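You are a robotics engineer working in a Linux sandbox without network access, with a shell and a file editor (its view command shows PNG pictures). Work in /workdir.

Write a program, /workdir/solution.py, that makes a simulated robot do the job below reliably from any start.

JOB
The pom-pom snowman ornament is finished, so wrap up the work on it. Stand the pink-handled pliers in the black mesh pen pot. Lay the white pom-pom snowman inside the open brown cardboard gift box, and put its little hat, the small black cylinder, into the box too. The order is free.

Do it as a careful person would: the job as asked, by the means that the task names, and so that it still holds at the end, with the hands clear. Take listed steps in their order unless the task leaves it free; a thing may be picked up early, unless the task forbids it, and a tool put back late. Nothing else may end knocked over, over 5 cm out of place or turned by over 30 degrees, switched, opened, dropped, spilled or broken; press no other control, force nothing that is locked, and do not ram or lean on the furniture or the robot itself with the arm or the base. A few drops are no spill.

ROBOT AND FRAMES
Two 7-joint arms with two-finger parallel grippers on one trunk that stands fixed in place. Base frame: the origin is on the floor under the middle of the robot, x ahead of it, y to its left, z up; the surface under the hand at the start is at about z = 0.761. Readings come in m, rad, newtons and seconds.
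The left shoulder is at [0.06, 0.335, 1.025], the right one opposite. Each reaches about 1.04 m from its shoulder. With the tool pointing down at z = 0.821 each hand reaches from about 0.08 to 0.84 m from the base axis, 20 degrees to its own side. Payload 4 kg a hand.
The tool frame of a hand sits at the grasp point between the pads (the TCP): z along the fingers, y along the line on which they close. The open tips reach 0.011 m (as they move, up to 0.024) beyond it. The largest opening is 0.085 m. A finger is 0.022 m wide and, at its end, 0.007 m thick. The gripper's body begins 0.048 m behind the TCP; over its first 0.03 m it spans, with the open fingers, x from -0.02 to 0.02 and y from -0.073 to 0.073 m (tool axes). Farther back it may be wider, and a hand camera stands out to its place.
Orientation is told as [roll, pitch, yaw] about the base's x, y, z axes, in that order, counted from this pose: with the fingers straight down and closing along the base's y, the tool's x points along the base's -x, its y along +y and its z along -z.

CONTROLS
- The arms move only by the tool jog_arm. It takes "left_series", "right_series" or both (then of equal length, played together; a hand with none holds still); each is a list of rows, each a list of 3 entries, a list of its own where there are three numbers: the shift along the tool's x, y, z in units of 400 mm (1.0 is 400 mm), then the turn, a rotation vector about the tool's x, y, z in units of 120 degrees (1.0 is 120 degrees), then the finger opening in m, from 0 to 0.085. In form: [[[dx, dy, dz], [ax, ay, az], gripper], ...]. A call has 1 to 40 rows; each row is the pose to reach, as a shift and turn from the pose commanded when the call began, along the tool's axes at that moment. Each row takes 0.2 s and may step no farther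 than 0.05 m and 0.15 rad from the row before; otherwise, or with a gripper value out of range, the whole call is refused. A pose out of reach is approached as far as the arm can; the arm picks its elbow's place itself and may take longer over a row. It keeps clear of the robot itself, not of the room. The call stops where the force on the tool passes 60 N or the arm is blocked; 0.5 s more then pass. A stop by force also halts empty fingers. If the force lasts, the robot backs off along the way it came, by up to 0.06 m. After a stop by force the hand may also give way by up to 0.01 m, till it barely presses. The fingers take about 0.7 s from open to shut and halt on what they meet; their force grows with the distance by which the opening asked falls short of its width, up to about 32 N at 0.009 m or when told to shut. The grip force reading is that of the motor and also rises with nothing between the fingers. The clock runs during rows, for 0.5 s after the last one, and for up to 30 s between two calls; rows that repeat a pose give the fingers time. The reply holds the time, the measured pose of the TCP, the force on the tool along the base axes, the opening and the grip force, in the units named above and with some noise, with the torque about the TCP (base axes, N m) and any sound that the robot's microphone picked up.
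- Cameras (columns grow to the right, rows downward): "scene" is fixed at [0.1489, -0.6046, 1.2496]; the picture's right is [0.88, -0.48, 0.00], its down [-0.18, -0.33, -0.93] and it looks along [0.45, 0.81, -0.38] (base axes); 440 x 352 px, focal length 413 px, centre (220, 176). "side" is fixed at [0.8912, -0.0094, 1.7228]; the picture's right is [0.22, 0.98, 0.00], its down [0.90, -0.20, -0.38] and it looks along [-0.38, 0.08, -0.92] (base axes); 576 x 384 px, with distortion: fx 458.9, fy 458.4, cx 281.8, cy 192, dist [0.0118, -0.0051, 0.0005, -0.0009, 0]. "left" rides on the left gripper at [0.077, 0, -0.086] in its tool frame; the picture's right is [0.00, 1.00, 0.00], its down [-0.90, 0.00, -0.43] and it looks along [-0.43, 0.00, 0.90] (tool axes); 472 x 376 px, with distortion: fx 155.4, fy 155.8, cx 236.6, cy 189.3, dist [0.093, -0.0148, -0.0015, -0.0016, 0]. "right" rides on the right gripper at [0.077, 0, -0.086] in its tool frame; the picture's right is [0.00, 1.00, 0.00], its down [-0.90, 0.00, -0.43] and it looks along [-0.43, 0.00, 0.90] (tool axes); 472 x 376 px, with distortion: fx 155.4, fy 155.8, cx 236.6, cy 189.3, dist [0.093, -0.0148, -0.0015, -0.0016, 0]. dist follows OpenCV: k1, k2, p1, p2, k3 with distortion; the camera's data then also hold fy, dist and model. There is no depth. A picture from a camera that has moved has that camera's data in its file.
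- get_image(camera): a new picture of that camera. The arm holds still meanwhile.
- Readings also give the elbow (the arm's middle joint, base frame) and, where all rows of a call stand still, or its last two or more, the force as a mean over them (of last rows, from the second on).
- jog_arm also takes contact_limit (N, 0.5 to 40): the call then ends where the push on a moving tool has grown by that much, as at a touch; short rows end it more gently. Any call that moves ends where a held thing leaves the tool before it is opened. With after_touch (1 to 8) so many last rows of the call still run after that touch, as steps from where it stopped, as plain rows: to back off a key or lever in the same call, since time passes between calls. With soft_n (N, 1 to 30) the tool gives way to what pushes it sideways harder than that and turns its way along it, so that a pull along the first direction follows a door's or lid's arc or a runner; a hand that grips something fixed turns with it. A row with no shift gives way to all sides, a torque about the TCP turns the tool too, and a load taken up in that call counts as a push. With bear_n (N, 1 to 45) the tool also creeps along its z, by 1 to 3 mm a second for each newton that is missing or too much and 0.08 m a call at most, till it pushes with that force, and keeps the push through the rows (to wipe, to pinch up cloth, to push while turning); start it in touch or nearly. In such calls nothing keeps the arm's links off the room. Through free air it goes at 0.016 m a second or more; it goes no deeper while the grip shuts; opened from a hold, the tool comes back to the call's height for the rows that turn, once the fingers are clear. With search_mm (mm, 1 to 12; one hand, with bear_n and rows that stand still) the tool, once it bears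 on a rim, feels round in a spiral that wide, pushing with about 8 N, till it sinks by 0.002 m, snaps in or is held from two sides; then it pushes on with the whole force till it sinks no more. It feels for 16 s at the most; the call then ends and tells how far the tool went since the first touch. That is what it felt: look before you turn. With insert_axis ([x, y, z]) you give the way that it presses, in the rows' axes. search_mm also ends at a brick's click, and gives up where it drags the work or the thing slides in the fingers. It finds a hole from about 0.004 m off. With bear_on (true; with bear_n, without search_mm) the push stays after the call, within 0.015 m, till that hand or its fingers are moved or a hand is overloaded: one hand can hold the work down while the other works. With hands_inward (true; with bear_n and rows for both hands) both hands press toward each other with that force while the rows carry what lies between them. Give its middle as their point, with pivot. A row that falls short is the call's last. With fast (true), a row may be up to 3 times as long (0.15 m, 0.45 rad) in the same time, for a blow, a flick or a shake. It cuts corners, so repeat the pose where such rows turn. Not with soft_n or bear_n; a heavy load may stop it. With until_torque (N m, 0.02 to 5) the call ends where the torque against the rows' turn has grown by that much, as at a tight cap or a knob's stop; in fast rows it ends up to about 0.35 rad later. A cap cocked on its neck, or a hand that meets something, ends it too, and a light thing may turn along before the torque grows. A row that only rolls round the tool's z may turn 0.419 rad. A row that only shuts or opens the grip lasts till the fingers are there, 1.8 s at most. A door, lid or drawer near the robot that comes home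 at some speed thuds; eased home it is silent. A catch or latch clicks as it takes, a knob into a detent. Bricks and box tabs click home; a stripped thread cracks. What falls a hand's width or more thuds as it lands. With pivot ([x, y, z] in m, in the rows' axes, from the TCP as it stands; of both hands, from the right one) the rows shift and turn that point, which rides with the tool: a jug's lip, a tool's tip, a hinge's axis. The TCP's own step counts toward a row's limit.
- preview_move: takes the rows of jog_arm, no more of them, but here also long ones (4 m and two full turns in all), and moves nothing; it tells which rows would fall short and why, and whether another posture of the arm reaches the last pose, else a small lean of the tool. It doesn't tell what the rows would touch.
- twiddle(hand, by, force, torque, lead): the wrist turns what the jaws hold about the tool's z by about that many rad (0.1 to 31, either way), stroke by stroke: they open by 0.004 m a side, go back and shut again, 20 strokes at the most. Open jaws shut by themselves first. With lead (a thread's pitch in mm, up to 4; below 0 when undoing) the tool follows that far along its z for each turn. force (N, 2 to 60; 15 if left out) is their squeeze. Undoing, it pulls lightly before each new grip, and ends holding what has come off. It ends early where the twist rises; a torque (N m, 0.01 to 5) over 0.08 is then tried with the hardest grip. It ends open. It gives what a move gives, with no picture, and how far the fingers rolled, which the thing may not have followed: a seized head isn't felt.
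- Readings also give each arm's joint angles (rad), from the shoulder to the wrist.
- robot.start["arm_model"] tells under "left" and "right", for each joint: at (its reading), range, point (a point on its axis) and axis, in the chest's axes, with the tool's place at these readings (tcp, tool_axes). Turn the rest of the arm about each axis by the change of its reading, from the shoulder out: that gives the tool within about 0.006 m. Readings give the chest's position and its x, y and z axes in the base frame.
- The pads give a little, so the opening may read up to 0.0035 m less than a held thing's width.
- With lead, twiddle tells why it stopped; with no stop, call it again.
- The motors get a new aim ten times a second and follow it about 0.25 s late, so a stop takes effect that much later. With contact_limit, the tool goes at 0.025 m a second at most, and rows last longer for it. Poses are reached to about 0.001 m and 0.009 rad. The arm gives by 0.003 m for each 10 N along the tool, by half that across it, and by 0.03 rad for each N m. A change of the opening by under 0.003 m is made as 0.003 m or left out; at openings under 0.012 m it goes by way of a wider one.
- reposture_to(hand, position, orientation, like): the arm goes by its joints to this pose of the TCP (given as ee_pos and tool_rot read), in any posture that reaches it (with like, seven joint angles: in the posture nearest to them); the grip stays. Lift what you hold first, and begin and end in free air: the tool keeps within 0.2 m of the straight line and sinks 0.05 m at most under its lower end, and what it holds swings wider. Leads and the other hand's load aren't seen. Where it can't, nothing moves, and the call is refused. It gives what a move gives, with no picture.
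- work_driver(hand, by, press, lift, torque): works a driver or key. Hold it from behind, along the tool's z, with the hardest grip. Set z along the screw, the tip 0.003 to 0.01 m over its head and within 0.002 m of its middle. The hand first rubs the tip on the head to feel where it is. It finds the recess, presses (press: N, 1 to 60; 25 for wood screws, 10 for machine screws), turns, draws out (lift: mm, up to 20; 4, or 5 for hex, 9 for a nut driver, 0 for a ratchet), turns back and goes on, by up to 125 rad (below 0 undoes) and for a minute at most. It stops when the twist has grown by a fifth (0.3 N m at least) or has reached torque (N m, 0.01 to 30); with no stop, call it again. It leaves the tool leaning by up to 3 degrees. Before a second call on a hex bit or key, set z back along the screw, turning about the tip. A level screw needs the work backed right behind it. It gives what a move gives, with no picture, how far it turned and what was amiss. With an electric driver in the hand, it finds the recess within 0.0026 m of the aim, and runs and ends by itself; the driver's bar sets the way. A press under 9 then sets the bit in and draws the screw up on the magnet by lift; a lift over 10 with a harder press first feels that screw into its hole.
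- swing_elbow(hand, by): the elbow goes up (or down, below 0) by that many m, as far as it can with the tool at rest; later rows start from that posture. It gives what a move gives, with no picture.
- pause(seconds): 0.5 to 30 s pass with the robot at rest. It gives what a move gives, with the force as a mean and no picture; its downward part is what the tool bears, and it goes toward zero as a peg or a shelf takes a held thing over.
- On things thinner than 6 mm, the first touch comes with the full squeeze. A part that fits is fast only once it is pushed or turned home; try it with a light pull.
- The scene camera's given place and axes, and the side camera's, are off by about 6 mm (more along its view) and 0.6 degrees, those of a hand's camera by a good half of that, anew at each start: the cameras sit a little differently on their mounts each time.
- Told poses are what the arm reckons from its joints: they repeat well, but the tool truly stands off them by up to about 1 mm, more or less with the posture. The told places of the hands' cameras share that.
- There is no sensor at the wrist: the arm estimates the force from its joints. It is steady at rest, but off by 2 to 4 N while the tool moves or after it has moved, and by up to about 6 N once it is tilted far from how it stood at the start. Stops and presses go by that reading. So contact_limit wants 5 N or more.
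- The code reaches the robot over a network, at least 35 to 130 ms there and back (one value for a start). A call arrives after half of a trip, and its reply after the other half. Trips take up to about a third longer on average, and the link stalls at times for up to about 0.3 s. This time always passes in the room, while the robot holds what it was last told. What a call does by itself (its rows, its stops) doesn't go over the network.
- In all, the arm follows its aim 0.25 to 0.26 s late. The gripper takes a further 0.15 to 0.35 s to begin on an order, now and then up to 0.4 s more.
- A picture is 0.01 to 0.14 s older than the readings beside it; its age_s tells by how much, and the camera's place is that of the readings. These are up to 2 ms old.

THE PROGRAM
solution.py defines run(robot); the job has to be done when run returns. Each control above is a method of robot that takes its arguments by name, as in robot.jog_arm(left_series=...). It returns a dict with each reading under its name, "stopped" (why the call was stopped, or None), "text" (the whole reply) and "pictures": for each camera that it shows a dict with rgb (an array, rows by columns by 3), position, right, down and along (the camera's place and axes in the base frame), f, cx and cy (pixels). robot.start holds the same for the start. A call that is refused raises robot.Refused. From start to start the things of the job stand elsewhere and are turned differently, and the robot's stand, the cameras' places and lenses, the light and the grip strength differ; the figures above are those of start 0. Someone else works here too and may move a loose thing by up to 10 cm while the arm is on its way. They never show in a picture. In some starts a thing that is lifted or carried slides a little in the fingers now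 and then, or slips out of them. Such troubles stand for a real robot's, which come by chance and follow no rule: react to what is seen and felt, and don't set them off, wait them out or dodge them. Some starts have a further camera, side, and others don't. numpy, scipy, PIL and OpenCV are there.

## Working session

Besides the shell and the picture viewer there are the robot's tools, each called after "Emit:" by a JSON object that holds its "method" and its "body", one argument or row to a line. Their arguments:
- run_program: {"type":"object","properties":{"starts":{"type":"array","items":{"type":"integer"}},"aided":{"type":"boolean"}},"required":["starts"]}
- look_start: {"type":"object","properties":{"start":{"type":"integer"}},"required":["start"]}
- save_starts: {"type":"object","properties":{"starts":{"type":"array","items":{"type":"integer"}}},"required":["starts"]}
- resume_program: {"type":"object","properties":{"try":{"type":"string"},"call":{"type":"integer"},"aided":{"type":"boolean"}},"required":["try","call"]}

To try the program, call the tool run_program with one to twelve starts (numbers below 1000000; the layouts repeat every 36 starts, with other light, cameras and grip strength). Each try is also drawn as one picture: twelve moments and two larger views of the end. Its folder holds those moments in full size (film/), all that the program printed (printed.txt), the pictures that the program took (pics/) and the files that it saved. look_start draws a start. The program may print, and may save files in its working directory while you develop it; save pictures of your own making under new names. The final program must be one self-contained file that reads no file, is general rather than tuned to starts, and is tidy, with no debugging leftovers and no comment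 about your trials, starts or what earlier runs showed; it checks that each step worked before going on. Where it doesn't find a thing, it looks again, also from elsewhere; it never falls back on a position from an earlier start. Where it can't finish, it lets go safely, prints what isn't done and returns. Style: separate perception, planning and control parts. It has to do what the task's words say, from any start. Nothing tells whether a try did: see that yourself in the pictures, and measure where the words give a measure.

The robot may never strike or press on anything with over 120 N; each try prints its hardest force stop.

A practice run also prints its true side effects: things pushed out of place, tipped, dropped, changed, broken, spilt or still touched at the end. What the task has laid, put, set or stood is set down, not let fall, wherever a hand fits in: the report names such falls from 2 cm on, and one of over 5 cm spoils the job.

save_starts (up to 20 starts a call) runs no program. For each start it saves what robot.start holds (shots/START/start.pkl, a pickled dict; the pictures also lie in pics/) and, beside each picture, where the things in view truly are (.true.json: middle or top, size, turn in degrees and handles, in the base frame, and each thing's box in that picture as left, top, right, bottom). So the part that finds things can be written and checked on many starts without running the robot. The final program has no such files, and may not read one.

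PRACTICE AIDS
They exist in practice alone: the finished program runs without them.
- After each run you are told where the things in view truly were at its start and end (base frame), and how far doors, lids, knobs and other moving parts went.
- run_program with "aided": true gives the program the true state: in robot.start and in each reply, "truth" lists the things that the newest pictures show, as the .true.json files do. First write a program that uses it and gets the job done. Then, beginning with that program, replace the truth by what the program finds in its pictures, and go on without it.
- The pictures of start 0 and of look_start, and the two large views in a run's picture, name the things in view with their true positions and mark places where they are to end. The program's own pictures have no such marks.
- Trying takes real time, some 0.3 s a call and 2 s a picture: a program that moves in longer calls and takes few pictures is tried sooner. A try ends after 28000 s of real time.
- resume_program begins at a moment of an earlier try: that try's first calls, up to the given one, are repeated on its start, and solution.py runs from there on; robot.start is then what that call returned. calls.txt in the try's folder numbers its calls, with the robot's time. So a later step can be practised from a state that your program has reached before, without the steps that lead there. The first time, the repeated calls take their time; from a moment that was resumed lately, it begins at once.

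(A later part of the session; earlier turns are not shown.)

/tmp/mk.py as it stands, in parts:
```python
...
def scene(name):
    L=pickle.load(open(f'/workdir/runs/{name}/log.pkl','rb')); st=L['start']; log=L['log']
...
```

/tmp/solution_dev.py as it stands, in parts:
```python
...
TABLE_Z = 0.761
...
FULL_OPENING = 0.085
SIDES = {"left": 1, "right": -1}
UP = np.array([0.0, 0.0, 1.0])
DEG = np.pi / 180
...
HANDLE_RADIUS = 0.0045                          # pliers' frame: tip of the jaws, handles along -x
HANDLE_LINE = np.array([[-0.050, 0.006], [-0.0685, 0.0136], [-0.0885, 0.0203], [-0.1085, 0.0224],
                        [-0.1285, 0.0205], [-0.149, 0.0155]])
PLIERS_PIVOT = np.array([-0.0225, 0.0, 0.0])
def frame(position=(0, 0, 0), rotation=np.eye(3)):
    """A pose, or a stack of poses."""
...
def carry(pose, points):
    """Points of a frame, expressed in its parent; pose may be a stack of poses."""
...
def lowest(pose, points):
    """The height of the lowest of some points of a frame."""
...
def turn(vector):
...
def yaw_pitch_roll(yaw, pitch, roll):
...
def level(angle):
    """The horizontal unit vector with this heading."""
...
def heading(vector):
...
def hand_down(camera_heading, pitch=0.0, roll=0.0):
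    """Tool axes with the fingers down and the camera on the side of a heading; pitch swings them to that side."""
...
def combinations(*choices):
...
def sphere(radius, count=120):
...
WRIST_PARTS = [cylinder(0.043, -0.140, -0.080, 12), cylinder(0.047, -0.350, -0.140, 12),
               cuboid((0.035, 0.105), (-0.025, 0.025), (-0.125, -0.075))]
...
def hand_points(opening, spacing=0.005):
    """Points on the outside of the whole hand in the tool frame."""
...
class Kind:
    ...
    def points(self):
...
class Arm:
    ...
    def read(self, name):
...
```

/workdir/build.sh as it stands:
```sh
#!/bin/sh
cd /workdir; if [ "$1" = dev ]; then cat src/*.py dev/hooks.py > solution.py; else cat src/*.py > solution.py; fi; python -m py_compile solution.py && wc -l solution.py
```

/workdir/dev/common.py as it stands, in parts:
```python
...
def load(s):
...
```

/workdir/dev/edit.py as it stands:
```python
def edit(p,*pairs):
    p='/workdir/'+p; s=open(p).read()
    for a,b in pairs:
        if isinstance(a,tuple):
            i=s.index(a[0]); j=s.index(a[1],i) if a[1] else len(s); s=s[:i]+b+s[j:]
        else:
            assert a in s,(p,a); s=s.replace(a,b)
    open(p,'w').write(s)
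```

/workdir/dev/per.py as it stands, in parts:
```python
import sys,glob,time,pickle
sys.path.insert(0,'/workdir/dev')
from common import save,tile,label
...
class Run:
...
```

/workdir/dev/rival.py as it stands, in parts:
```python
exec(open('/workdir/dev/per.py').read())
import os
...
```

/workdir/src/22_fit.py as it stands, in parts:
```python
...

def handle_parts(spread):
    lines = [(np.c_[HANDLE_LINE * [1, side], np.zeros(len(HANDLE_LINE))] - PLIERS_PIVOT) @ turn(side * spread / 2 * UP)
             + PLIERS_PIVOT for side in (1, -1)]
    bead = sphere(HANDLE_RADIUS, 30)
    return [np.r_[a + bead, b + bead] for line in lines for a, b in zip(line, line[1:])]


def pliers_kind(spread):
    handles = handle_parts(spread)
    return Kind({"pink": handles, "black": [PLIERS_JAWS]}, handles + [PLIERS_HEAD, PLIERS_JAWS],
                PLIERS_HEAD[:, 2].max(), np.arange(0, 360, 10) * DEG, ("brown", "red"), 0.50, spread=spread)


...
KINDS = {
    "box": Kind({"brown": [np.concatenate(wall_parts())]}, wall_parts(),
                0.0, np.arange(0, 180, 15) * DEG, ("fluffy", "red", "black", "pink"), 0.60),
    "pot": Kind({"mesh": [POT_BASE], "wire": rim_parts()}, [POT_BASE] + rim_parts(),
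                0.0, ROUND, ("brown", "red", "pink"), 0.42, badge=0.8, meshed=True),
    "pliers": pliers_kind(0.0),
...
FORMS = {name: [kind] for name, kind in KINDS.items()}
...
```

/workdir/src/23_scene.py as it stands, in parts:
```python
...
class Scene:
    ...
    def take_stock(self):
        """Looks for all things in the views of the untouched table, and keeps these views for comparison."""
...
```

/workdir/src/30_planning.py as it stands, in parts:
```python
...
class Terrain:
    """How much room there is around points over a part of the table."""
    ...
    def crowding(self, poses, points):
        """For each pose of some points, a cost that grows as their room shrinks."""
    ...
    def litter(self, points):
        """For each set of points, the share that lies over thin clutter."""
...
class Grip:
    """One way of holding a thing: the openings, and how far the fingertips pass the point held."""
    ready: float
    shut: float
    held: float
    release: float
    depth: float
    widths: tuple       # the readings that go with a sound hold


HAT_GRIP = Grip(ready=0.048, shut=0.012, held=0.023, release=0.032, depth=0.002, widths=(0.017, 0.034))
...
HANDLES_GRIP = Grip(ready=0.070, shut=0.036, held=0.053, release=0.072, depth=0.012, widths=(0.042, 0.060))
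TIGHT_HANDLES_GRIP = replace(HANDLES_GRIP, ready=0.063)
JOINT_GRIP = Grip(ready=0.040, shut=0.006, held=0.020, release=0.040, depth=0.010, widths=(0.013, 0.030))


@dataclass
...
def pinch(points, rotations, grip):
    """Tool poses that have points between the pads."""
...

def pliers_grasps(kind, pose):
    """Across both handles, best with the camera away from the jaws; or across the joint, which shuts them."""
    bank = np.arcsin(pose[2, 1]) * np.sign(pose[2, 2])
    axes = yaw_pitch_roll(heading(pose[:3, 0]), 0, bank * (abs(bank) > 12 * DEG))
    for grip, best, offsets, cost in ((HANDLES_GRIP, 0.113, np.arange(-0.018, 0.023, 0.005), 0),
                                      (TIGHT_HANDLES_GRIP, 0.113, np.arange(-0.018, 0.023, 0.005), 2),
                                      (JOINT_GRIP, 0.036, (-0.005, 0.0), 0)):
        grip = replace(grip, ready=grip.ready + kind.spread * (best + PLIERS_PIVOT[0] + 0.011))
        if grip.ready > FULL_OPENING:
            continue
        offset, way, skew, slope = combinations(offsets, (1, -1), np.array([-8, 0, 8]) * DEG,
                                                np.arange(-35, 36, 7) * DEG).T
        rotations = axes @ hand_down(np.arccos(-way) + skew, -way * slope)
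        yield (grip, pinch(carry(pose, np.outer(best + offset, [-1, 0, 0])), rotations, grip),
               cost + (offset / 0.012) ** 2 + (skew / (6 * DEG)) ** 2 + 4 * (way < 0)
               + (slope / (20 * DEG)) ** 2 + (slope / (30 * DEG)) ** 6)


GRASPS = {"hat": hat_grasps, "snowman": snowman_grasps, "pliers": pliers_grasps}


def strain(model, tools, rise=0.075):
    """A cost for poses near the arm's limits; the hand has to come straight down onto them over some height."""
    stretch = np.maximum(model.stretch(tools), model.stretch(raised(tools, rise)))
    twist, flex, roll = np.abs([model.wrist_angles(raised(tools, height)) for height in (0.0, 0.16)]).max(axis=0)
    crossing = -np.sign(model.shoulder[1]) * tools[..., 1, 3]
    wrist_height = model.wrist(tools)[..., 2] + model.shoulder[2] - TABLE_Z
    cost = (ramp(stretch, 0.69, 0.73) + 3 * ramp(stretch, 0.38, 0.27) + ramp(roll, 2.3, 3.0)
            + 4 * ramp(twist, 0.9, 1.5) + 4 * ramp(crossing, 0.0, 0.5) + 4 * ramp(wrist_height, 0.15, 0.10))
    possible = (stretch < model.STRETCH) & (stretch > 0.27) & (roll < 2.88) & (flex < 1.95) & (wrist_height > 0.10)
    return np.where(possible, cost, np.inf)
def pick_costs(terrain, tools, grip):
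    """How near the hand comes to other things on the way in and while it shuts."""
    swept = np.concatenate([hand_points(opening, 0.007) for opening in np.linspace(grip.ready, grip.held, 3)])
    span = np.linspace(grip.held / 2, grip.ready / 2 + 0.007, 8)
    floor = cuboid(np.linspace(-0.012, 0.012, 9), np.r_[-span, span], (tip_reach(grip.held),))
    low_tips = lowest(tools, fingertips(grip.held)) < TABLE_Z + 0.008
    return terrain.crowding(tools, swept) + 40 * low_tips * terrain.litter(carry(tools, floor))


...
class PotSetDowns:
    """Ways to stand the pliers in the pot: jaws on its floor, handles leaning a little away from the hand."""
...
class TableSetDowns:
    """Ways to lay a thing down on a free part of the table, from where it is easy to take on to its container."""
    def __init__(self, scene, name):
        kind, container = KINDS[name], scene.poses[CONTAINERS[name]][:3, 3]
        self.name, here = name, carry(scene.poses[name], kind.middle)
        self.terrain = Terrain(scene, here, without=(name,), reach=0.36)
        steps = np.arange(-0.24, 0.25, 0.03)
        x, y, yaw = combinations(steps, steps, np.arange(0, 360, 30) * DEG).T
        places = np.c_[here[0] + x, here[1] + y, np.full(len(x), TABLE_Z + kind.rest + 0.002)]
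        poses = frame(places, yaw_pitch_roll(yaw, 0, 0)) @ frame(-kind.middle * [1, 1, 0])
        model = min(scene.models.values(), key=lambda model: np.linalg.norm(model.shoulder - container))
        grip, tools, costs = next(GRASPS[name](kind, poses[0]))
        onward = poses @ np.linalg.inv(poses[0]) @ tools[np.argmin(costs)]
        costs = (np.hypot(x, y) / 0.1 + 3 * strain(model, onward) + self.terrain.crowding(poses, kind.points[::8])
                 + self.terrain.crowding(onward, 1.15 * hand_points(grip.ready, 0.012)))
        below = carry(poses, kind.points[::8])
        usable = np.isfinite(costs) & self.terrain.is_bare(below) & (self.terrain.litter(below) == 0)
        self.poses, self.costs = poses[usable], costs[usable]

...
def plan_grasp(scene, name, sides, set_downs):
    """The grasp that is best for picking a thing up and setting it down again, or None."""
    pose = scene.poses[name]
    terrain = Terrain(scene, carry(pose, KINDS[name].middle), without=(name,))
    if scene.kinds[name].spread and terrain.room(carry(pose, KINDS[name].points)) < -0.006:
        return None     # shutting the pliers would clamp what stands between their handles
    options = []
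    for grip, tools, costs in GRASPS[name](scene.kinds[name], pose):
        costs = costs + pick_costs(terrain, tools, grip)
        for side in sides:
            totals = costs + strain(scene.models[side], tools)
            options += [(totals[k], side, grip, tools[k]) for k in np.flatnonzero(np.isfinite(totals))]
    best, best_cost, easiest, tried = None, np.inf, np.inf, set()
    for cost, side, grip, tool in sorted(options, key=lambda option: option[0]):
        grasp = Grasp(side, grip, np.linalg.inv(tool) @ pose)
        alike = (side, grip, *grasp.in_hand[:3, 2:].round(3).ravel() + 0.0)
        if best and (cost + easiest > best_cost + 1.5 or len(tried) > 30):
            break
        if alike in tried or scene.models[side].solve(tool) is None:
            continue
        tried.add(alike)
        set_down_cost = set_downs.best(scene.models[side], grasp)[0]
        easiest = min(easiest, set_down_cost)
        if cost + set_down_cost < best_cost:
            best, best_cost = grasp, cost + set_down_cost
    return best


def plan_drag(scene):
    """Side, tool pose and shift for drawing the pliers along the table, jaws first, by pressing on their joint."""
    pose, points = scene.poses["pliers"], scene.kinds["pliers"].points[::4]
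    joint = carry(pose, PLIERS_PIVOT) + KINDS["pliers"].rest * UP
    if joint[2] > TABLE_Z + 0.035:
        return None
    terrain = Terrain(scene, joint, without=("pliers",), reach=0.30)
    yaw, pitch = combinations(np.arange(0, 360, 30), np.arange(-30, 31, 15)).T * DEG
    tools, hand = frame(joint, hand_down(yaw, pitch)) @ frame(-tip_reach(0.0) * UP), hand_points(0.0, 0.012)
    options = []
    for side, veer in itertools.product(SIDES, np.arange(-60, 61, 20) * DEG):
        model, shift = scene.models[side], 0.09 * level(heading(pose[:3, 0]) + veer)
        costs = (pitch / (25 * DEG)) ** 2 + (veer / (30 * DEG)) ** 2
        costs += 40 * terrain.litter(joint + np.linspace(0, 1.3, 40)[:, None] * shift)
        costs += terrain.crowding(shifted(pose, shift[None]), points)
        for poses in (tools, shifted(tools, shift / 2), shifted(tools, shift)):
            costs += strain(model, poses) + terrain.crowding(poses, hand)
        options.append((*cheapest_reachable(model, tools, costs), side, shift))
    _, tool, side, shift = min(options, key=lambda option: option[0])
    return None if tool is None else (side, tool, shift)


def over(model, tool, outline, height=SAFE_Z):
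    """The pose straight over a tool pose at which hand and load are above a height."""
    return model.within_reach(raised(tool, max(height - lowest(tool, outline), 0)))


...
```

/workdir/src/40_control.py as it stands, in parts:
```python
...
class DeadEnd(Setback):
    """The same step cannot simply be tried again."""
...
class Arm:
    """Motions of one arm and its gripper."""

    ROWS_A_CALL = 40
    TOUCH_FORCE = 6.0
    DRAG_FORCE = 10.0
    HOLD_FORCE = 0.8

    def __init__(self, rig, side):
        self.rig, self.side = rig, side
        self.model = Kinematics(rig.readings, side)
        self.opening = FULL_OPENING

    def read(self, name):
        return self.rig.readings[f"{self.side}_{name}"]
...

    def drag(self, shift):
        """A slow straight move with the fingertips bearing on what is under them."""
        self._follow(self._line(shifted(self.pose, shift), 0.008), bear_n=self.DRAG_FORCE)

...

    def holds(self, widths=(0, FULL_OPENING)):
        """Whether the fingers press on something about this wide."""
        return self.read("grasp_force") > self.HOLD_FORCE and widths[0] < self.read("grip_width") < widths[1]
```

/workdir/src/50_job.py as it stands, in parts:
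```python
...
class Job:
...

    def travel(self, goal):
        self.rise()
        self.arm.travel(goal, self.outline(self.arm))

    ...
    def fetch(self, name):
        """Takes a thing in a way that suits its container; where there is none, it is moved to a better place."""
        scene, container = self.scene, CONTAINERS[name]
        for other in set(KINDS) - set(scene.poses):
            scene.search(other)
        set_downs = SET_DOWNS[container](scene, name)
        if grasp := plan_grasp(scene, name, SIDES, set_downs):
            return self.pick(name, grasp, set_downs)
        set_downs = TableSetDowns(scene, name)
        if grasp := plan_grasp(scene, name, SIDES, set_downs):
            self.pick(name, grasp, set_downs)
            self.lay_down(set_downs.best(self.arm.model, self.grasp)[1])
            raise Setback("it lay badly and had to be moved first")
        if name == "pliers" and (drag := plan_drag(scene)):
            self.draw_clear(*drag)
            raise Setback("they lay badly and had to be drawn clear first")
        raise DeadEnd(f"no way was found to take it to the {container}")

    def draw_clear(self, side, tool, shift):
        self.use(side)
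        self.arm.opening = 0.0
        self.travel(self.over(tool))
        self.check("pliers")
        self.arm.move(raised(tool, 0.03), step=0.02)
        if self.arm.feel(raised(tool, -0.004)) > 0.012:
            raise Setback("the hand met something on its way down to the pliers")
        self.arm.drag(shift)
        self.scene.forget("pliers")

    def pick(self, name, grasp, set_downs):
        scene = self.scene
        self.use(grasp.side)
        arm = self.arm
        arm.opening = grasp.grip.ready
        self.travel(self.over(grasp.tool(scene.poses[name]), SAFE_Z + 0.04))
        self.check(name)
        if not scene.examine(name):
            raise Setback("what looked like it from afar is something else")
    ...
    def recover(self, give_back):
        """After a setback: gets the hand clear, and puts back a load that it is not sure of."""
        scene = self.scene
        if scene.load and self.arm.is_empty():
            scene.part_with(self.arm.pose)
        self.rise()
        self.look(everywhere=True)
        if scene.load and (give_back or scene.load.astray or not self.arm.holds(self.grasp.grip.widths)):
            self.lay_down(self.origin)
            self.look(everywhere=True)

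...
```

```bash
cd /workdir && cp -r src /tmp/src_ctx9_start && cat > /tmp/e.py <<'E'
import sys; sys.path.insert(0,'/workdir/dev')
from edit import edit
edit('src/22_fit.py',
(('def handle_parts(spread):','def pliers_kind'),'''def handle_lines(spread):
    return [(np.c_[HANDLE_LINE * [1, side], np.zeros(len(HANDLE_LINE))] - PLIERS_PIVOT) @ turn(side * spread / 2 * UP)
            + PLIERS_PIVOT for side in (1, -1)]


def handle_parts(spread):
    bead = sphere(HANDLE_RADIUS, 30)
    return [np.r_[a + bead, b + bead] for line in handle_lines(spread) for a, b in zip(line, line[1:])]


'''))
edit('src/30_planning.py',
('''JOINT_GRIP = Grip(ready=0.040, shut=0.006, held=0.020, release=0.040, depth=0.010, widths=(0.013, 0.030))
''','''JOINT_GRIP = Grip(ready=0.040, shut=0.006, held=0.020, release=0.040, depth=0.010, widths=(0.013, 0.030))
ONE_HANDLE_GRIP = Grip(ready=0.026, shut=0.002, held=0.008, release=0.026, depth=0.010, widths=(0.004, 0.015))
'''),
('''               + (slope / (20 * DEG)) ** 2 + (slope / (30 * DEG)) ** 6)


GRASPS = {"hat": hat_grasps, "snowman": snowman_grasps, "pliers": pliers_grasps}
''','''               + (slope / (20 * DEG)) ** 2 + (slope / (30 * DEG)) ** 6)


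def one_handle_grasps(kind, pose):
    """These need little room, and serve to lift the pliers out of a tight spot."""
    way, skew, slope, roll = combinations((0, 180), (-12, 0, 12), np.arange(-35, 36, 7), (-16, -8, 0, 8, 16)).T * DEG
    costs = (skew / (8 * DEG)) ** 2 + (slope / (20 * DEG)) ** 2 + (slope / (30 * DEG)) ** 6 + (roll / (8 * DEG)) ** 2
    for line, k in itertools.product(carry(pose, handle_lines(kind.spread)), (2, 3, 4)):
        rotations = hand_down(heading(line[k + 1] - line[k - 1]) + way + skew, slope, roll)
        yield ONE_HANDLE_GRIP, pinch(line[k], rotations, ONE_HANDLE_GRIP), costs + 2 * k


GRASPS = {"hat": hat_grasps, "snowman": snowman_grasps, "pliers": pliers_grasps}
'''))
E
python /tmp/e.py
cat > dev/cover.py <<'E'
exec(open('/workdir/dev/per.py').read())
from multiprocessing import Pool
def one(run):
    R=Run(run,calibrate=6); sc=R.sc; sc.take_stock(); rng=np.random.default_rng(1); out=[]
    if 'pot' not in sc.poses or 'pliers' not in sc.poses: return []
    pot=sc.poses['pot'][:3,3]; p0=sc.poses['pliers']; n=0
    while n<14:
        kind=FORMS['pliers'][rng.choice([0,0,0,2,5,5,8])]
        c=(pot if rng.random()<.6 else p0[:3,3])+rng.uniform(0.03,0.10)*level(rng.uniform(0,6.3))
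        pose=frame([c[0],c[1],TABLE_Z+kind.rest],turn(rng.uniform(0,6.3)*UP))@frame(-kind.middle*[1,1,0])
        sc.poses['pliers']=p0; sc.kinds['pliers']=KINDS['pliers']
        T=Terrain(sc,c,without=('pliers',))
        room=T.room(carry(pose,kind.points))
        if not -0.001<room<0.012: continue
        n+=1
        H=sc.heights; 
        def heights(grid,without,H=H):
            a,b=sc.poses['pliers'],sc.kinds['pliers']; sc.poses['pliers']=p0; sc.kinds['pliers']=KINDS['pliers']
            r=H(grid,without); sc.poses['pliers'],sc.kinds['pliers']=a,b; return r
        sc.heights=heights
        sc.poses['pliers']=pose; sc.kinds['pliers']=kind
        a=plan_grasp(sc,'pliers',SIDES,PotSetDowns(sc,'pliers'))
        r='direct'
        if not a:
            sd=TableSetDowns(sc,'pliers'); r='table'
            if not plan_grasp(sc,'pliers',SIDES,sd):
                GRASPS['pliers']=one_handle_grasps; k=sc.kinds['pliers']
                sc.kinds['pliers']=replace(k,spread=k.spread)
                g=plan_grasp(sc,'pliers',SIDES,sd); GRASPS['pliers']=pliers_grasps
                r=('one' if g else 'none')+('+drag' if plan_drag(sc) else '')
        del sc.heights
        out.append((r,round(kind.spread/DEG),(1e3*c[:2]).round().tolist()))
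    return out
import collections
C=collections.Counter()
for run,o in zip(sys.argv[1:],Pool(2).imap(one,sys.argv[1:])):
    C.update(x[0] for x in o); print(run,[x for x in o if x[0].startswith('none')],flush=True)
print(C)
E
time python dev/cover.py $(cd runs; ls -d 032_* | head -10)
```

```text
032_start193 []
032_start198 [('none', 0, [1067.0, -36.0]), ('none', 20, [963.0, -135.0]), ('none', 0, [1060.0, -57.0]), ('none', 20, [989.0, 53.0]), ('none', 32, [1000.0, -144.0]), ('none', 0, [1075.0, -64.0]), ('none', 8, [1056.0, -74.0]), ('none', 0, [944.0, -115.0]), ('none', 20, [1022.0, -139.0])]
032_start212 [('none', 0, [977.0, -139.0]), ('none', 0, [970.0, -161.0]), ('none', 32, [910.0, -248.0]), ('none', 0, [985.0, -167.0])]
032_start213 [('none', 8, [956.0, -17.0]), ('none', 0, [1062.0, -119.0]), ('none', 20, [961.0, -8.0]), ('none', 0, [1056.0, -140.0]), ('none', 20, [984.0, -30.0]), ('none', 32, [995.0, -227.0]), ('none', 8, [978.0, -228.0]), ('none', 0, [1070.0, -146.0]), ('none', 20, [995.0, -56.0])]
032_start214 []
032_start215 []
032_start216 [('none', 0, [890.0, 218.0]), ('none', 0, [883.0, 196.0]), ('none', 0, [898.0, 190.0])]
032_start217 [('none', 0, [898.0, 240.0]), ('none', 0, [891.0, 218.0]), ('none', 0, [906.0, 212.0])]
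032_start218 [('none', 0, [1020.0, 54.0]), ('none', 0, [1013.0, 32.0]), ('none', 32, [953.0, -55.0]), ('none', 0, [1028.0, 26.0]), ('none', 8, [1009.0, 16.0]), ('none', 20, [975.0, -49.0])]
032_start219 []
Counter({'table': 39, 'none': 34, 'direct': 32, 'one': 24, 'one+drag': 11})
real	6m44.338s
user	12m55.433s
sys	0m0.780s
```

```bash
cd /workdir && cat > /tmp/e.py <<'E'
import sys; sys.path.insert(0,'/workdir/dev')
from edit import edit
edit('src/30_planning.py',
('''    widths: tuple       # the readings that go with a sound hold
''','''    widths: tuple               # the readings that go with a sound hold
    makeshift: bool = False     # whether it serves only to move the thing to a better place on the table
'''),
('''widths=(0.013, 0.030))
ONE_HANDLE_GRIP = Grip(ready=0.026, shut=0.002, held=0.008, release=0.026, depth=0.010, widths=(0.004, 0.015))
''','''widths=(0.013, 0.030),
                  makeshift=True)
ONE_HANDLE_GRIP = Grip(ready=0.026, shut=0.002, held=0.008, release=0.026, depth=0.010, widths=(0.004, 0.015),
                       makeshift=True)
'''),
(('def pliers_grasps','GRASPS = {'),'''def pliers_grasps(kind, pose):
    """Across both handles, best with the camera away from the jaws; or across the joint, which shuts them."""
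    bank = np.arcsin(pose[2, 1]) * np.sign(pose[2, 2])
    axes = yaw_pitch_roll(heading(pose[:3, 0]), 0, bank * (abs(bank) > 12 * DEG))
    for grip, best, offsets, cost in ((HANDLES_GRIP, 0.113, np.arange(-0.018, 0.023, 0.005), 0),
                                      (TIGHT_HANDLES_GRIP, 0.113, np.arange(-0.018, 0.023, 0.005), 2),
                                      (JOINT_GRIP, 0.036, (-0.005, 0.0), 0)):
        grip = replace(grip, ready=grip.ready + kind.spread * (best + PLIERS_PIVOT[0] + 0.011))
        if grip.ready > FULL_OPENING:
            continue
        offset, way, skew, slope = combinations(offsets, (1, -1), np.array([-8, 0, 8]) * DEG,
                                                np.arange(-35, 36, 7) * DEG).T
        rotations = axes @ hand_down(np.arccos(-way) + skew, -way * slope)
        yield (grip, pinch(carry(pose, np.outer(best + offset, [-1, 0, 0])), rotations, grip),
               cost + (offset / 0.012) ** 2 + (skew / (6 * DEG)) ** 2 + 4 * (way < 0)
               + (slope / (20 * DEG)) ** 2 + (slope / (30 * DEG)) ** 6)
    yield from one_handle_grasps(kind, pose)


def one_handle_grasps(kind, pose):
    """The last resort: these need little room, and serve to lift the pliers out of a tight spot."""
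    way, skew, pitch, roll = combinations((0, 180), (-24, -12, 0, 12, 24), np.arange(-32, 57, 8),
                                          (-16, -8, 0, 8, 16)).T * DEG
    costs = 30 + (skew / (8 * DEG)) ** 2 + (pitch / (15 * DEG)) ** 2 + (roll / (8 * DEG)) ** 2
    for line, k in itertools.product(carry(pose, handle_lines(kind.spread)), (2, 3, 4)):
        rotations = hand_down(heading(line[k + 1] - line[k - 1]) + way + skew, pitch, roll)
        yield ONE_HANDLE_GRIP, pinch(line[k], rotations, ONE_HANDLE_GRIP), costs + 2 * k


'''),
('''    return terrain.crowding(tools, swept) + 40 * low_tips * terrain.litter(carry(tools, floor))
''','''    costs = terrain.crowding(tools, swept) + 40 * low_tips * terrain.litter(carry(tools, floor))
    return np.where(lowest(tools, np.concatenate(WRIST_PARTS)) > TABLE_Z + 0.010, costs, np.inf)
'''),
(('''        grip, tools, costs = next(GRASPS[name](kind, poses[0]))''','''        usable = np.isfinite'''),
'''        costs, forms = np.hypot(x, y) / 0.05, (kind, scene.kinds[name])
        for form in forms:
            grip, tools, efforts = next(GRASPS[name](form, poses[0]))
            onward = poses @ np.linalg.inv(poses[0]) @ tools[np.argmin(efforts)]
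            costs += (3 * strain(model, onward) + self.terrain.crowding(poses, form.points[::8])
                      + self.terrain.crowding(onward, 1.15 * hand_points(grip.ready, 0.012)))
        below = carry(poses, np.concatenate([form.points[::8] for form in forms]))
'''),
('self.poses, self.costs = poses[usable], costs[usable]','self.poses, self.costs = poses[usable], costs[usable] / len(forms)'),
(('''    if scene.kinds[name].spread and terrain.room''','''        costs = costs + pick_costs'''),
'''    astride = scene.kinds[name].spread and terrain.room(carry(pose, KINDS[name].points)) < -0.006
    options = []
    for grip, tools, costs in GRASPS[name](scene.kinds[name], pose):
        if grip.makeshift and not isinstance(set_downs, TableSetDowns):
            continue
        if astride and grip != ONE_HANDLE_GRIP:
            continue    # shutting the pliers would clamp what stands between their handles
'''),
(('def plan_drag','def over(model'),''),
)
edit('src/40_control.py',
('    DRAG_FORCE = 10.0\n',''),
(('    def drag(self','    def travel('),''),
('widths=(0, FULL_OPENING)','widths=(0.002, FULL_OPENING)'))
edit('src/50_job.py',
(('        if name == "pliers" and (drag','        raise DeadEnd(f"no way was found to take'),''),
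(('    def draw_clear','    def pick('),''),
('''        if scene.load and (give_back or scene.load.astray or not self.arm.holds(self.grasp.grip.widths)):
''','''        if scene.load and (give_back or scene.load.astray or self.grasp.grip.makeshift
                           or not self.arm.holds(self.grasp.grip.widths)):
'''))
E
python /tmp/e.py; cat dev/resume.py; sed -n 75,101p runs/032_start214/calls.log | sed -E 's/q \[[^]]*\] //' | cut -c1-150; sed -n 85,125p runs/032_start214/calls.txt | cut -c1-100
```

```text
# usage: resume.py TRY name...   builds a dev solution that resumes a try and stows only the named things
import sys,pickle,subprocess,numpy as np
subprocess.run(['/workdir/build.sh','dev'])
st=pickle.load(open(f'/workdir/runs/{sys.argv[1]}/log.pkl','rb'))
def plain(o): return {k:plain(v) for k,v in o.items()} if isinstance(o,dict) else np.asarray(o).tolist()
open('/workdir/solution.py','a').write(f'''
_MODEL={plain(st['start']['arm_model'])!r}
_run2=run
def run(robot):
    s=robot.start; s.update(robot.pause(seconds=0.5)); s['arm_model']=_MODEL
    s['pictures']={{c:robot.get_image(camera=c)['pictures'][c] for c in {list(st['log'][0]['pics'])!r}}}
    _stow=Job.stow; Job.stow=lambda self,name: _stow(self,name) if name in {sys.argv[2:]!r} else False
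    _run2(robot)
''')
123 place/let_go r 1  [716, -77, 827] [-11, 7, 123] F [-1, -2, 2] w 0.0583 0.2  
126 place r 11  [715, -78, 868] [-11, 7, 123] F [-4, 1, -3] w 0.0583 0.0  
128 place/rise r 3  [716, -77, 908] [-11, 7, 123] F [0, 0, -1] w 0.0583 0.0  
   look 26 ['right', 'scene', 'side'] 
      search snowman 3 views ([730, -82, 791], 'tilt', 0, 'agree 0.83', 'stowed') true [728, -83, 789]
      plan pliers ('left', 70, 'tilt', 14) 0.6s
135 pick/use r 19  [380, -480, 1340] [0, 35, 156] F [-2, -1, 0] w 0.0583 0.0  
139 pick l 17  [817, 243, 939] [0, 14, -168] F [-1, -1, -1] w 0.0706 0.0  
   look 27 ['left'] 
      plan pliers ('left', 70, 'tilt', 14) 0.5s
141 pick l 2  [828, 242, 899] [0, 14, -168] F [-1, 1, 0] w 0.0706 0.0  
   look 28 ['left'] 
143 pick l 3  [830, 239, 843] [0, 14, -168] F [0, 1, -1] w 0.0706 0.1  
   look 29 ['left'] 
144 pick l 1  [831, 241, 837] [1, 14, -168] F [-1, 0, -1] w 0.0706 0.2  
147 pick l 3 G [830, 240, 782] [0, 14, -168] F [-1, 1, 0] w 0.0706 0.0  
   look 30 ['left'] 
148 pick l 1  [831, 240, 784] [0, 14, -168] F [1, 1, 2] w 0.0515 24.7  
151 pick/rise l 7  [827, 240, 905] [0, 14, -168] F [0, 1, -3] w 0.0364 0.0 stopped in row 7 (left hand): the held thing left the tool; the commanded p
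152 recover l 1  [827, 240, 905] [0, 14, -168] F [-1, 1, -1] w 0.0184 0.1  
   look 31 ['left', 'scene', 'side'] 
      search pliers 3 views ([811, 237, 766], 'tilt', 0, 'agree 0.62', 'spread', 20, '') true [800, 252, 766]
      plan pliers None 0.4s
      plan pliers None 0.4s
161  l 17  [763, 212, 907] [0, -15, -60] F [-2, 0, 0] w 0.0 18.2  
   look 32 ['left'] 
163  l 5  [764, 212, 825] [0, -15, -60] F [-1, 0, 0] w 0.0 18.5  
85 142.8 s get_image
86 144.0 s jog_arm
87 146.8 s jog_arm
88 146.9 s get_image
89 148.4 s jog_arm
90 150.6 s jog_arm
91 151.8 s jog_arm
92 151.9 s get_image
93 152.0 s get_image
94 152.2 s get_image
95 161.4 s jog_arm
96 161.6 s get_image
97 163.3 s jog_arm
98 165.7 s jog_arm
99 168.7 s jog_arm
100 170.7 s jog_arm
101 170.9 s get_image
102 171.0 s get_image
103 171.1 s get_image
104 178.1 s jog_arm
105 179.1 s jog_arm
106 179.2 s get_image
107 180.9 s jog_arm
108 183.2 s jog_arm
109 186.3 s jog_arm
110 188.3 s jog_arm
111 189.1 s jog_arm
112 189.2 s get_image
113 189.4 s get_image
114 189.5 s get_image
115 196.9 s jog_arm
116 197.1 s get_image
117 198.8 s jog_arm
118 201.1 s jog_arm
119 204.2 s jog_arm
120 206.2 s jog_arm
121 207.1 s jog_arm
122 207.2 s get_image
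123 207.3 s get_image
124 207.4 s get_image
125 218.7 s jog_arm
```

```bash
cd /workdir && python dev/resume.py 032_start214 pliers && python -c "import ast;ast.parse(open('solution.py').read())"
```

```text
1987 solution.py
```

Emit:
{"method": "resume_program", "body": {
  "try": "032_start214",
  "call": 91,
  "aided": true
}}

```text
start 214: the program ran to its end; ended at 290 s after 97 calls; force stops 0; side effects: none; picture: runs/033_start214/film.png
truly, at the start (base frame, m): cutting pliers middle [0.776, 0.227, 0.766], turned -176.0 degrees; pen pot middle [0.776, 0.143, 0.81], turned 2.0 degrees; pom-pom snowman middle [0.685, -0.178, 0.784]; gift box top [0.727, -0.08, 0.765], turned 175.0 degrees; toy hat crown middle [0.517, -0.162, 0.772], turned 61.0 degrees; gift box middle [0.727, -0.08, 0.796], turned 175.0 degrees; glue gun middle [0.706, -0.258, 0.81], turned 48.0 degrees; glue gun trigger middle [0.696, -0.269, 0.791], turned to -0.0 degrees (shut 0.0, open 16.0); hot glue stick middle [0.489, 0.642, 0.767], turned -89.0 degrees; hot glue stick middle [0.502, 0.645, 0.767], turned -91.0 degrees; hot glue stick middle [0.514, 0.649, 0.767], turned -90.0 degrees
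truly, at the end (base frame, m): cutting pliers middle [0.795, 0.15, 0.842], turned 173.0 degrees; pen pot middle [0.776, 0.143, 0.81], turned 2.0 degrees; pom-pom snowman middle [0.728, -0.083, 0.789]; gift box top [0.727, -0.08, 0.765], turned 175.0 degrees; toy hat crown middle [0.743, -0.057, 0.776], turned -35.0 degrees; gift box middle [0.727, -0.08, 0.796], turned 175.0 degrees; pliers handle middle [0.792, 0.129, 0.841], turned to -0.0 degrees (shut 0.0, open 38.0); pipe cleaner middle [0.629, 0.155, 0.763]; grey second winding arch middle [0.613, 0.237, 0.769], turned to 0.0 degrees (shut 0.0, open 120.0); pom-pom maker middle [0.619, 0.25, 0.771], turned -15.0 degrees; grey first winding arch middle [0.624, 0.262, 0.769], turned to -0.0 degrees (shut 0.0, open 120.0); ribbon spool middle [0.564, 0.15, 0.767], turned -24.0 degrees; pipe cleaner middle [0.676, 0.05, 0.763]; checked ribbon middle [0.557, 0.147, 0.766], its own corners [[0.548, 0.173, 0.763], [0.525, 0.095, 0.761], [0.526, 0.095, 0.77], [0.548, 0.173, 0.772]], 36% lying open; pom-pom maker middle [0.642, 0.297, 0.771], turned -70.0 degrees; brown first winding arch middle [0.658, 0.3, 0.769], turned to 0.0 degrees (shut 0.0, open 120.0)
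truly, parts that move: glue gun trigger turns from 0 (shut) to 16 (open) degrees: -0 at the start, -0 to -0 on the way, -0 at the end; clothes peg leg turns from 0 (shut) to 13 (open) degrees: -0 at the start, -0 to -0 on the way, -0 at the end; clothes peg leg turns from 0 (shut) to 13 (open) degrees: -0 at the start, -0 to -0 on the way, -0 at the end; brown second winding arch turns from 0 (shut) to 120 (open) degrees: -0 at the start, -0 to -0 on the way, -0 at the end; grey first winding arch turns from 0 (shut) to 120 (open) degrees: -0 at the start, -0 to -0 on the way, -0 at the end; brown first winding arch turns from 0 (shut) to 120 (open) degrees: 0 at the start, 0 to 0 on the way, 0 at the end; grey second winding arch turns from 0 (shut) to 120 (open) degrees: 0 at the start, 0 to 0 on the way, 0 at the end; pliers handle turns from 0 (shut) to 38 (open) degrees: -0 at the start, -0 to 38 on the way, -0 at the end
Setback with the pliers: it lay badly and had to be moved first.
Setback with the pliers: it lay badly and had to be moved first.
Done: the hat into the box.
Done: the snowman into the box.
Done: the pliers into the pot.
t 290 looks 28 cpu 34 mem 254
```

```bash
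cd /workdir && sed -E 's/q \[[^]]*\] //' runs/033_start214/calls.log | cut -c1-150 | sed -n '14,75p'
```

```text
      search pot 12 views ([777, 144, 810], 'tilt', 0, 'agree 0.74', '') true [776, 143, 810]
      search pliers 12 views ([813, 237, 766], 'tilt', 0, 'agree 0.58', 'spread', 20, '') true [800, 252, 766]
      search snowman 12 views ([732, -84, 791], 'tilt', 0, 'agree 0.82', 'stowed') true [728, -83, 789]
      search hat 12 views ([749, -56, 776], 'tilt', 0, 'agree 0.67', 'stowed') true [743, -57, 776]
      plan pliers None 0.3s
      plan pliers ('left', 26, 'tilt', 11) 0.7s
194 pick/use r 16  [382, -480, 1339] [0, 35, 156] F [-2, 1, 2] w 0.0853 0.1  
199 pick l 16  [796, 269, 950] [8, 8, -122] F [-1, 1, -1] w 0.0263 0.0  
   look 5 ['left'] 
      plan pliers ('left', 26, 'tilt', 11) 0.7s
202 pick l 2  [797, 266, 909] [8, 8, -122] F [0, 2, -1] w 0.0263 0.1  
   look 6 ['left'] 
205 pick l 4  [797, 266, 846] [8, 9, -122] F [0, 0, 0] w 0.0263 0.0  
   look 7 ['left'] 
206 pick l 1  [796, 267, 843] [8, 8, -122] F [0, 1, -1] w 0.0263 0.0  
209 pick l 3 G [798, 267, 788] [8, 8, -123] F [-1, 0, 1] w 0.0263 0.1  
   look 8 ['left'] 
211 pick l 1  [798, 267, 788] [8, 8, -123] F [-1, 1, 0] w 0.0112 19.5  
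213 pick/rise l 6  [798, 266, 909] [8, 8, -123] F [0, 1, -2] w 0.0112 19.6  
   look 9 ['left'] load pliers seen False merit -0.12 slid 0 d[0, 0, 0] [0, 0, 0]
216 lay_down l 10  [713, 384, 907] [8, 8, 173] F [-2, 0, -3] w 0.0112 19.5  
218 lay_down l 4  [713, 383, 840] [8, 8, 172] F [-1, 1, -1] w 0.0112 19.6  
220 lay_down l 3 G [713, 383, 789] [8, 8, 172] F [0, 0, -2] w 0.0112 20.1  
222 lay_down/let_go l 1  [713, 383, 790] [8, 8, 172] F [0, 0, 0] w 0.0263 0.0  
224 lay_down/rise l 6  [713, 383, 909] [8, 8, 172] F [1, -1, -1] w 0.0263 0.1  
   look 10 ['left', 'scene', 'side'] 
      search pliers 3 views ([691, 361, 766], 'tilt', 0, 'agree 0.60', 'spread', 16, '') true [701, 374, 766]
      plan pliers None 0.3s
      plan pliers ('left', 47, 'tilt', 0) 0.7s
231 pick l 4  [656, 381, 943] [0, 0, 149] F [1, 0, -1] w 0.0475 0.1  
   look 11 ['left'] 
      plan pliers ('left', 47, 'tilt', 0) 0.7s
234 pick l 2  [656, 382, 902] [0, 0, 149] F [0, 0, -1] w 0.0475 0.0  
   look 12 ['left'] 
236 pick l 3  [657, 381, 844] [0, 0, 149] F [-2, 1, -1] w 0.0475 0.1  
   look 13 ['left'] 
237 pick l 1  [656, 381, 838] [0, 0, 149] F [-1, 0, -1] w 0.0475 0.0  
240 pick l 3 G [656, 380, 784] [0, 0, 149] F [0, 1, -1] w 0.0475 0.1  
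   look 14 ['left'] 
242 pick l 1  [656, 381, 785] [0, 0, 149] F [1, 1, 1] w 0.0202 24.8  
244 pick/rise l 7  [656, 381, 904] [0, 0, 149] F [-2, 0, -3] w 0.0202 24.6  
   look 15 ['left'] load pliers seen True merit 0.64 slid 0 d[0, 0, 0] [0, 0, 0]
245 lay_down l 1  [656, 411, 905] [0, 0, 150] F [-1, 1, -2] w 0.0202 25.3  
246 lay_down l 4  [656, 410, 836] [0, 0, 150] F [-1, 0, -3] w 0.0202 25.0  
249 lay_down l 3 G [655, 411, 786] [0, 0, 150] F [0, 1, -2] w 0.0202 24.8  
250 lay_down/let_go l 1  [655, 411, 786] [0, 0, 150] F [-1, 1, -1] w 0.0472 0.0  
252 lay_down/rise l 6  [656, 411, 903] [0, 0, 150] F [0, 0, -2] w 0.0472 0.0  
   look 16 ['left', 'scene', 'side'] 
      search pliers 3 views ([691, 391, 766], 'tilt', 0, 'agree 0.58', '') true [698, 398, 766]
      plan pliers ('left', 70, 'tilt', 0) 1.0s
258 pick l 3  [724, 373, 937] [0, -1, 150] F [-1, 0, -1] w 0.0706 0.0  
   look 17 ['left'] 
      plan pliers ('left', 70, 'tilt', 0) 0.8s
260 pick l 1  [725, 371, 898] [1, 0, 150] F [0, 1, -1] w 0.0706 0.0  
   look 18 ['left'] 
262 pick l 3  [725, 373, 839] [0, 0, 150] F [0, 0, -2] w 0.0706 0.0  
   look 19 ['left'] 
263 pick l 1  [725, 372, 835] [0, 0, 150] F [-1, -1, -1] w 0.0706 0.1  
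266 pick l 3 G [725, 371, 780] [0, 0, 150] F [-1, 1, -1] w 0.0706 0.1  
   look 20 ['left'] 
267 pick l 1  [726, 372, 781] [0, 0, 150] F [0, 2, 2] w 0.054 24.4  
269 pick/rise l 7  [724, 371, 902] [0, 0, 150] F [0, 0, -4] w 0.054 25.1  
```

```bash
cd /workdir && sed -i 's/held=0.008, release=0.026, depth=0.010, widths=(0.004, 0.015)/held=0.010, release=0.026, depth=0.010, widths=(0.005, 0.018)/' src/30_planning.py && ./build.sh && awk 'length>120{print FILENAME": "FNR}' solution.py; python -m pyflakes solution.py 2>&1 | head; cat > dev/unused.py <<'E'
import ast,re,collections
src=open('/workdir/solution.py').read(); t=ast.parse(src)
names=[]
for n in ast.walk(t):
    if isinstance(n,(ast.FunctionDef,ast.ClassDef)): names.append(n.name)
    elif isinstance(n,ast.Name) and isinstance(n.ctx,ast.Store): names.append(n.id)
    elif isinstance(n,ast.Attribute) and isinstance(n.ctx,ast.Store): names.append(n.attr)
    elif isinstance(n,(ast.Import,ast.ImportFrom)): names+= [(a.asname or a.name) for a in n.names]
c=collections.Counter(re.findall(r'\w+',src))
print(sorted({n for n in names if c[n]<2 and not n.startswith('__')}))
E
python dev/unused.py
```

```text
1932 solution.py
python3.13: No module named pyflakes
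[]
```

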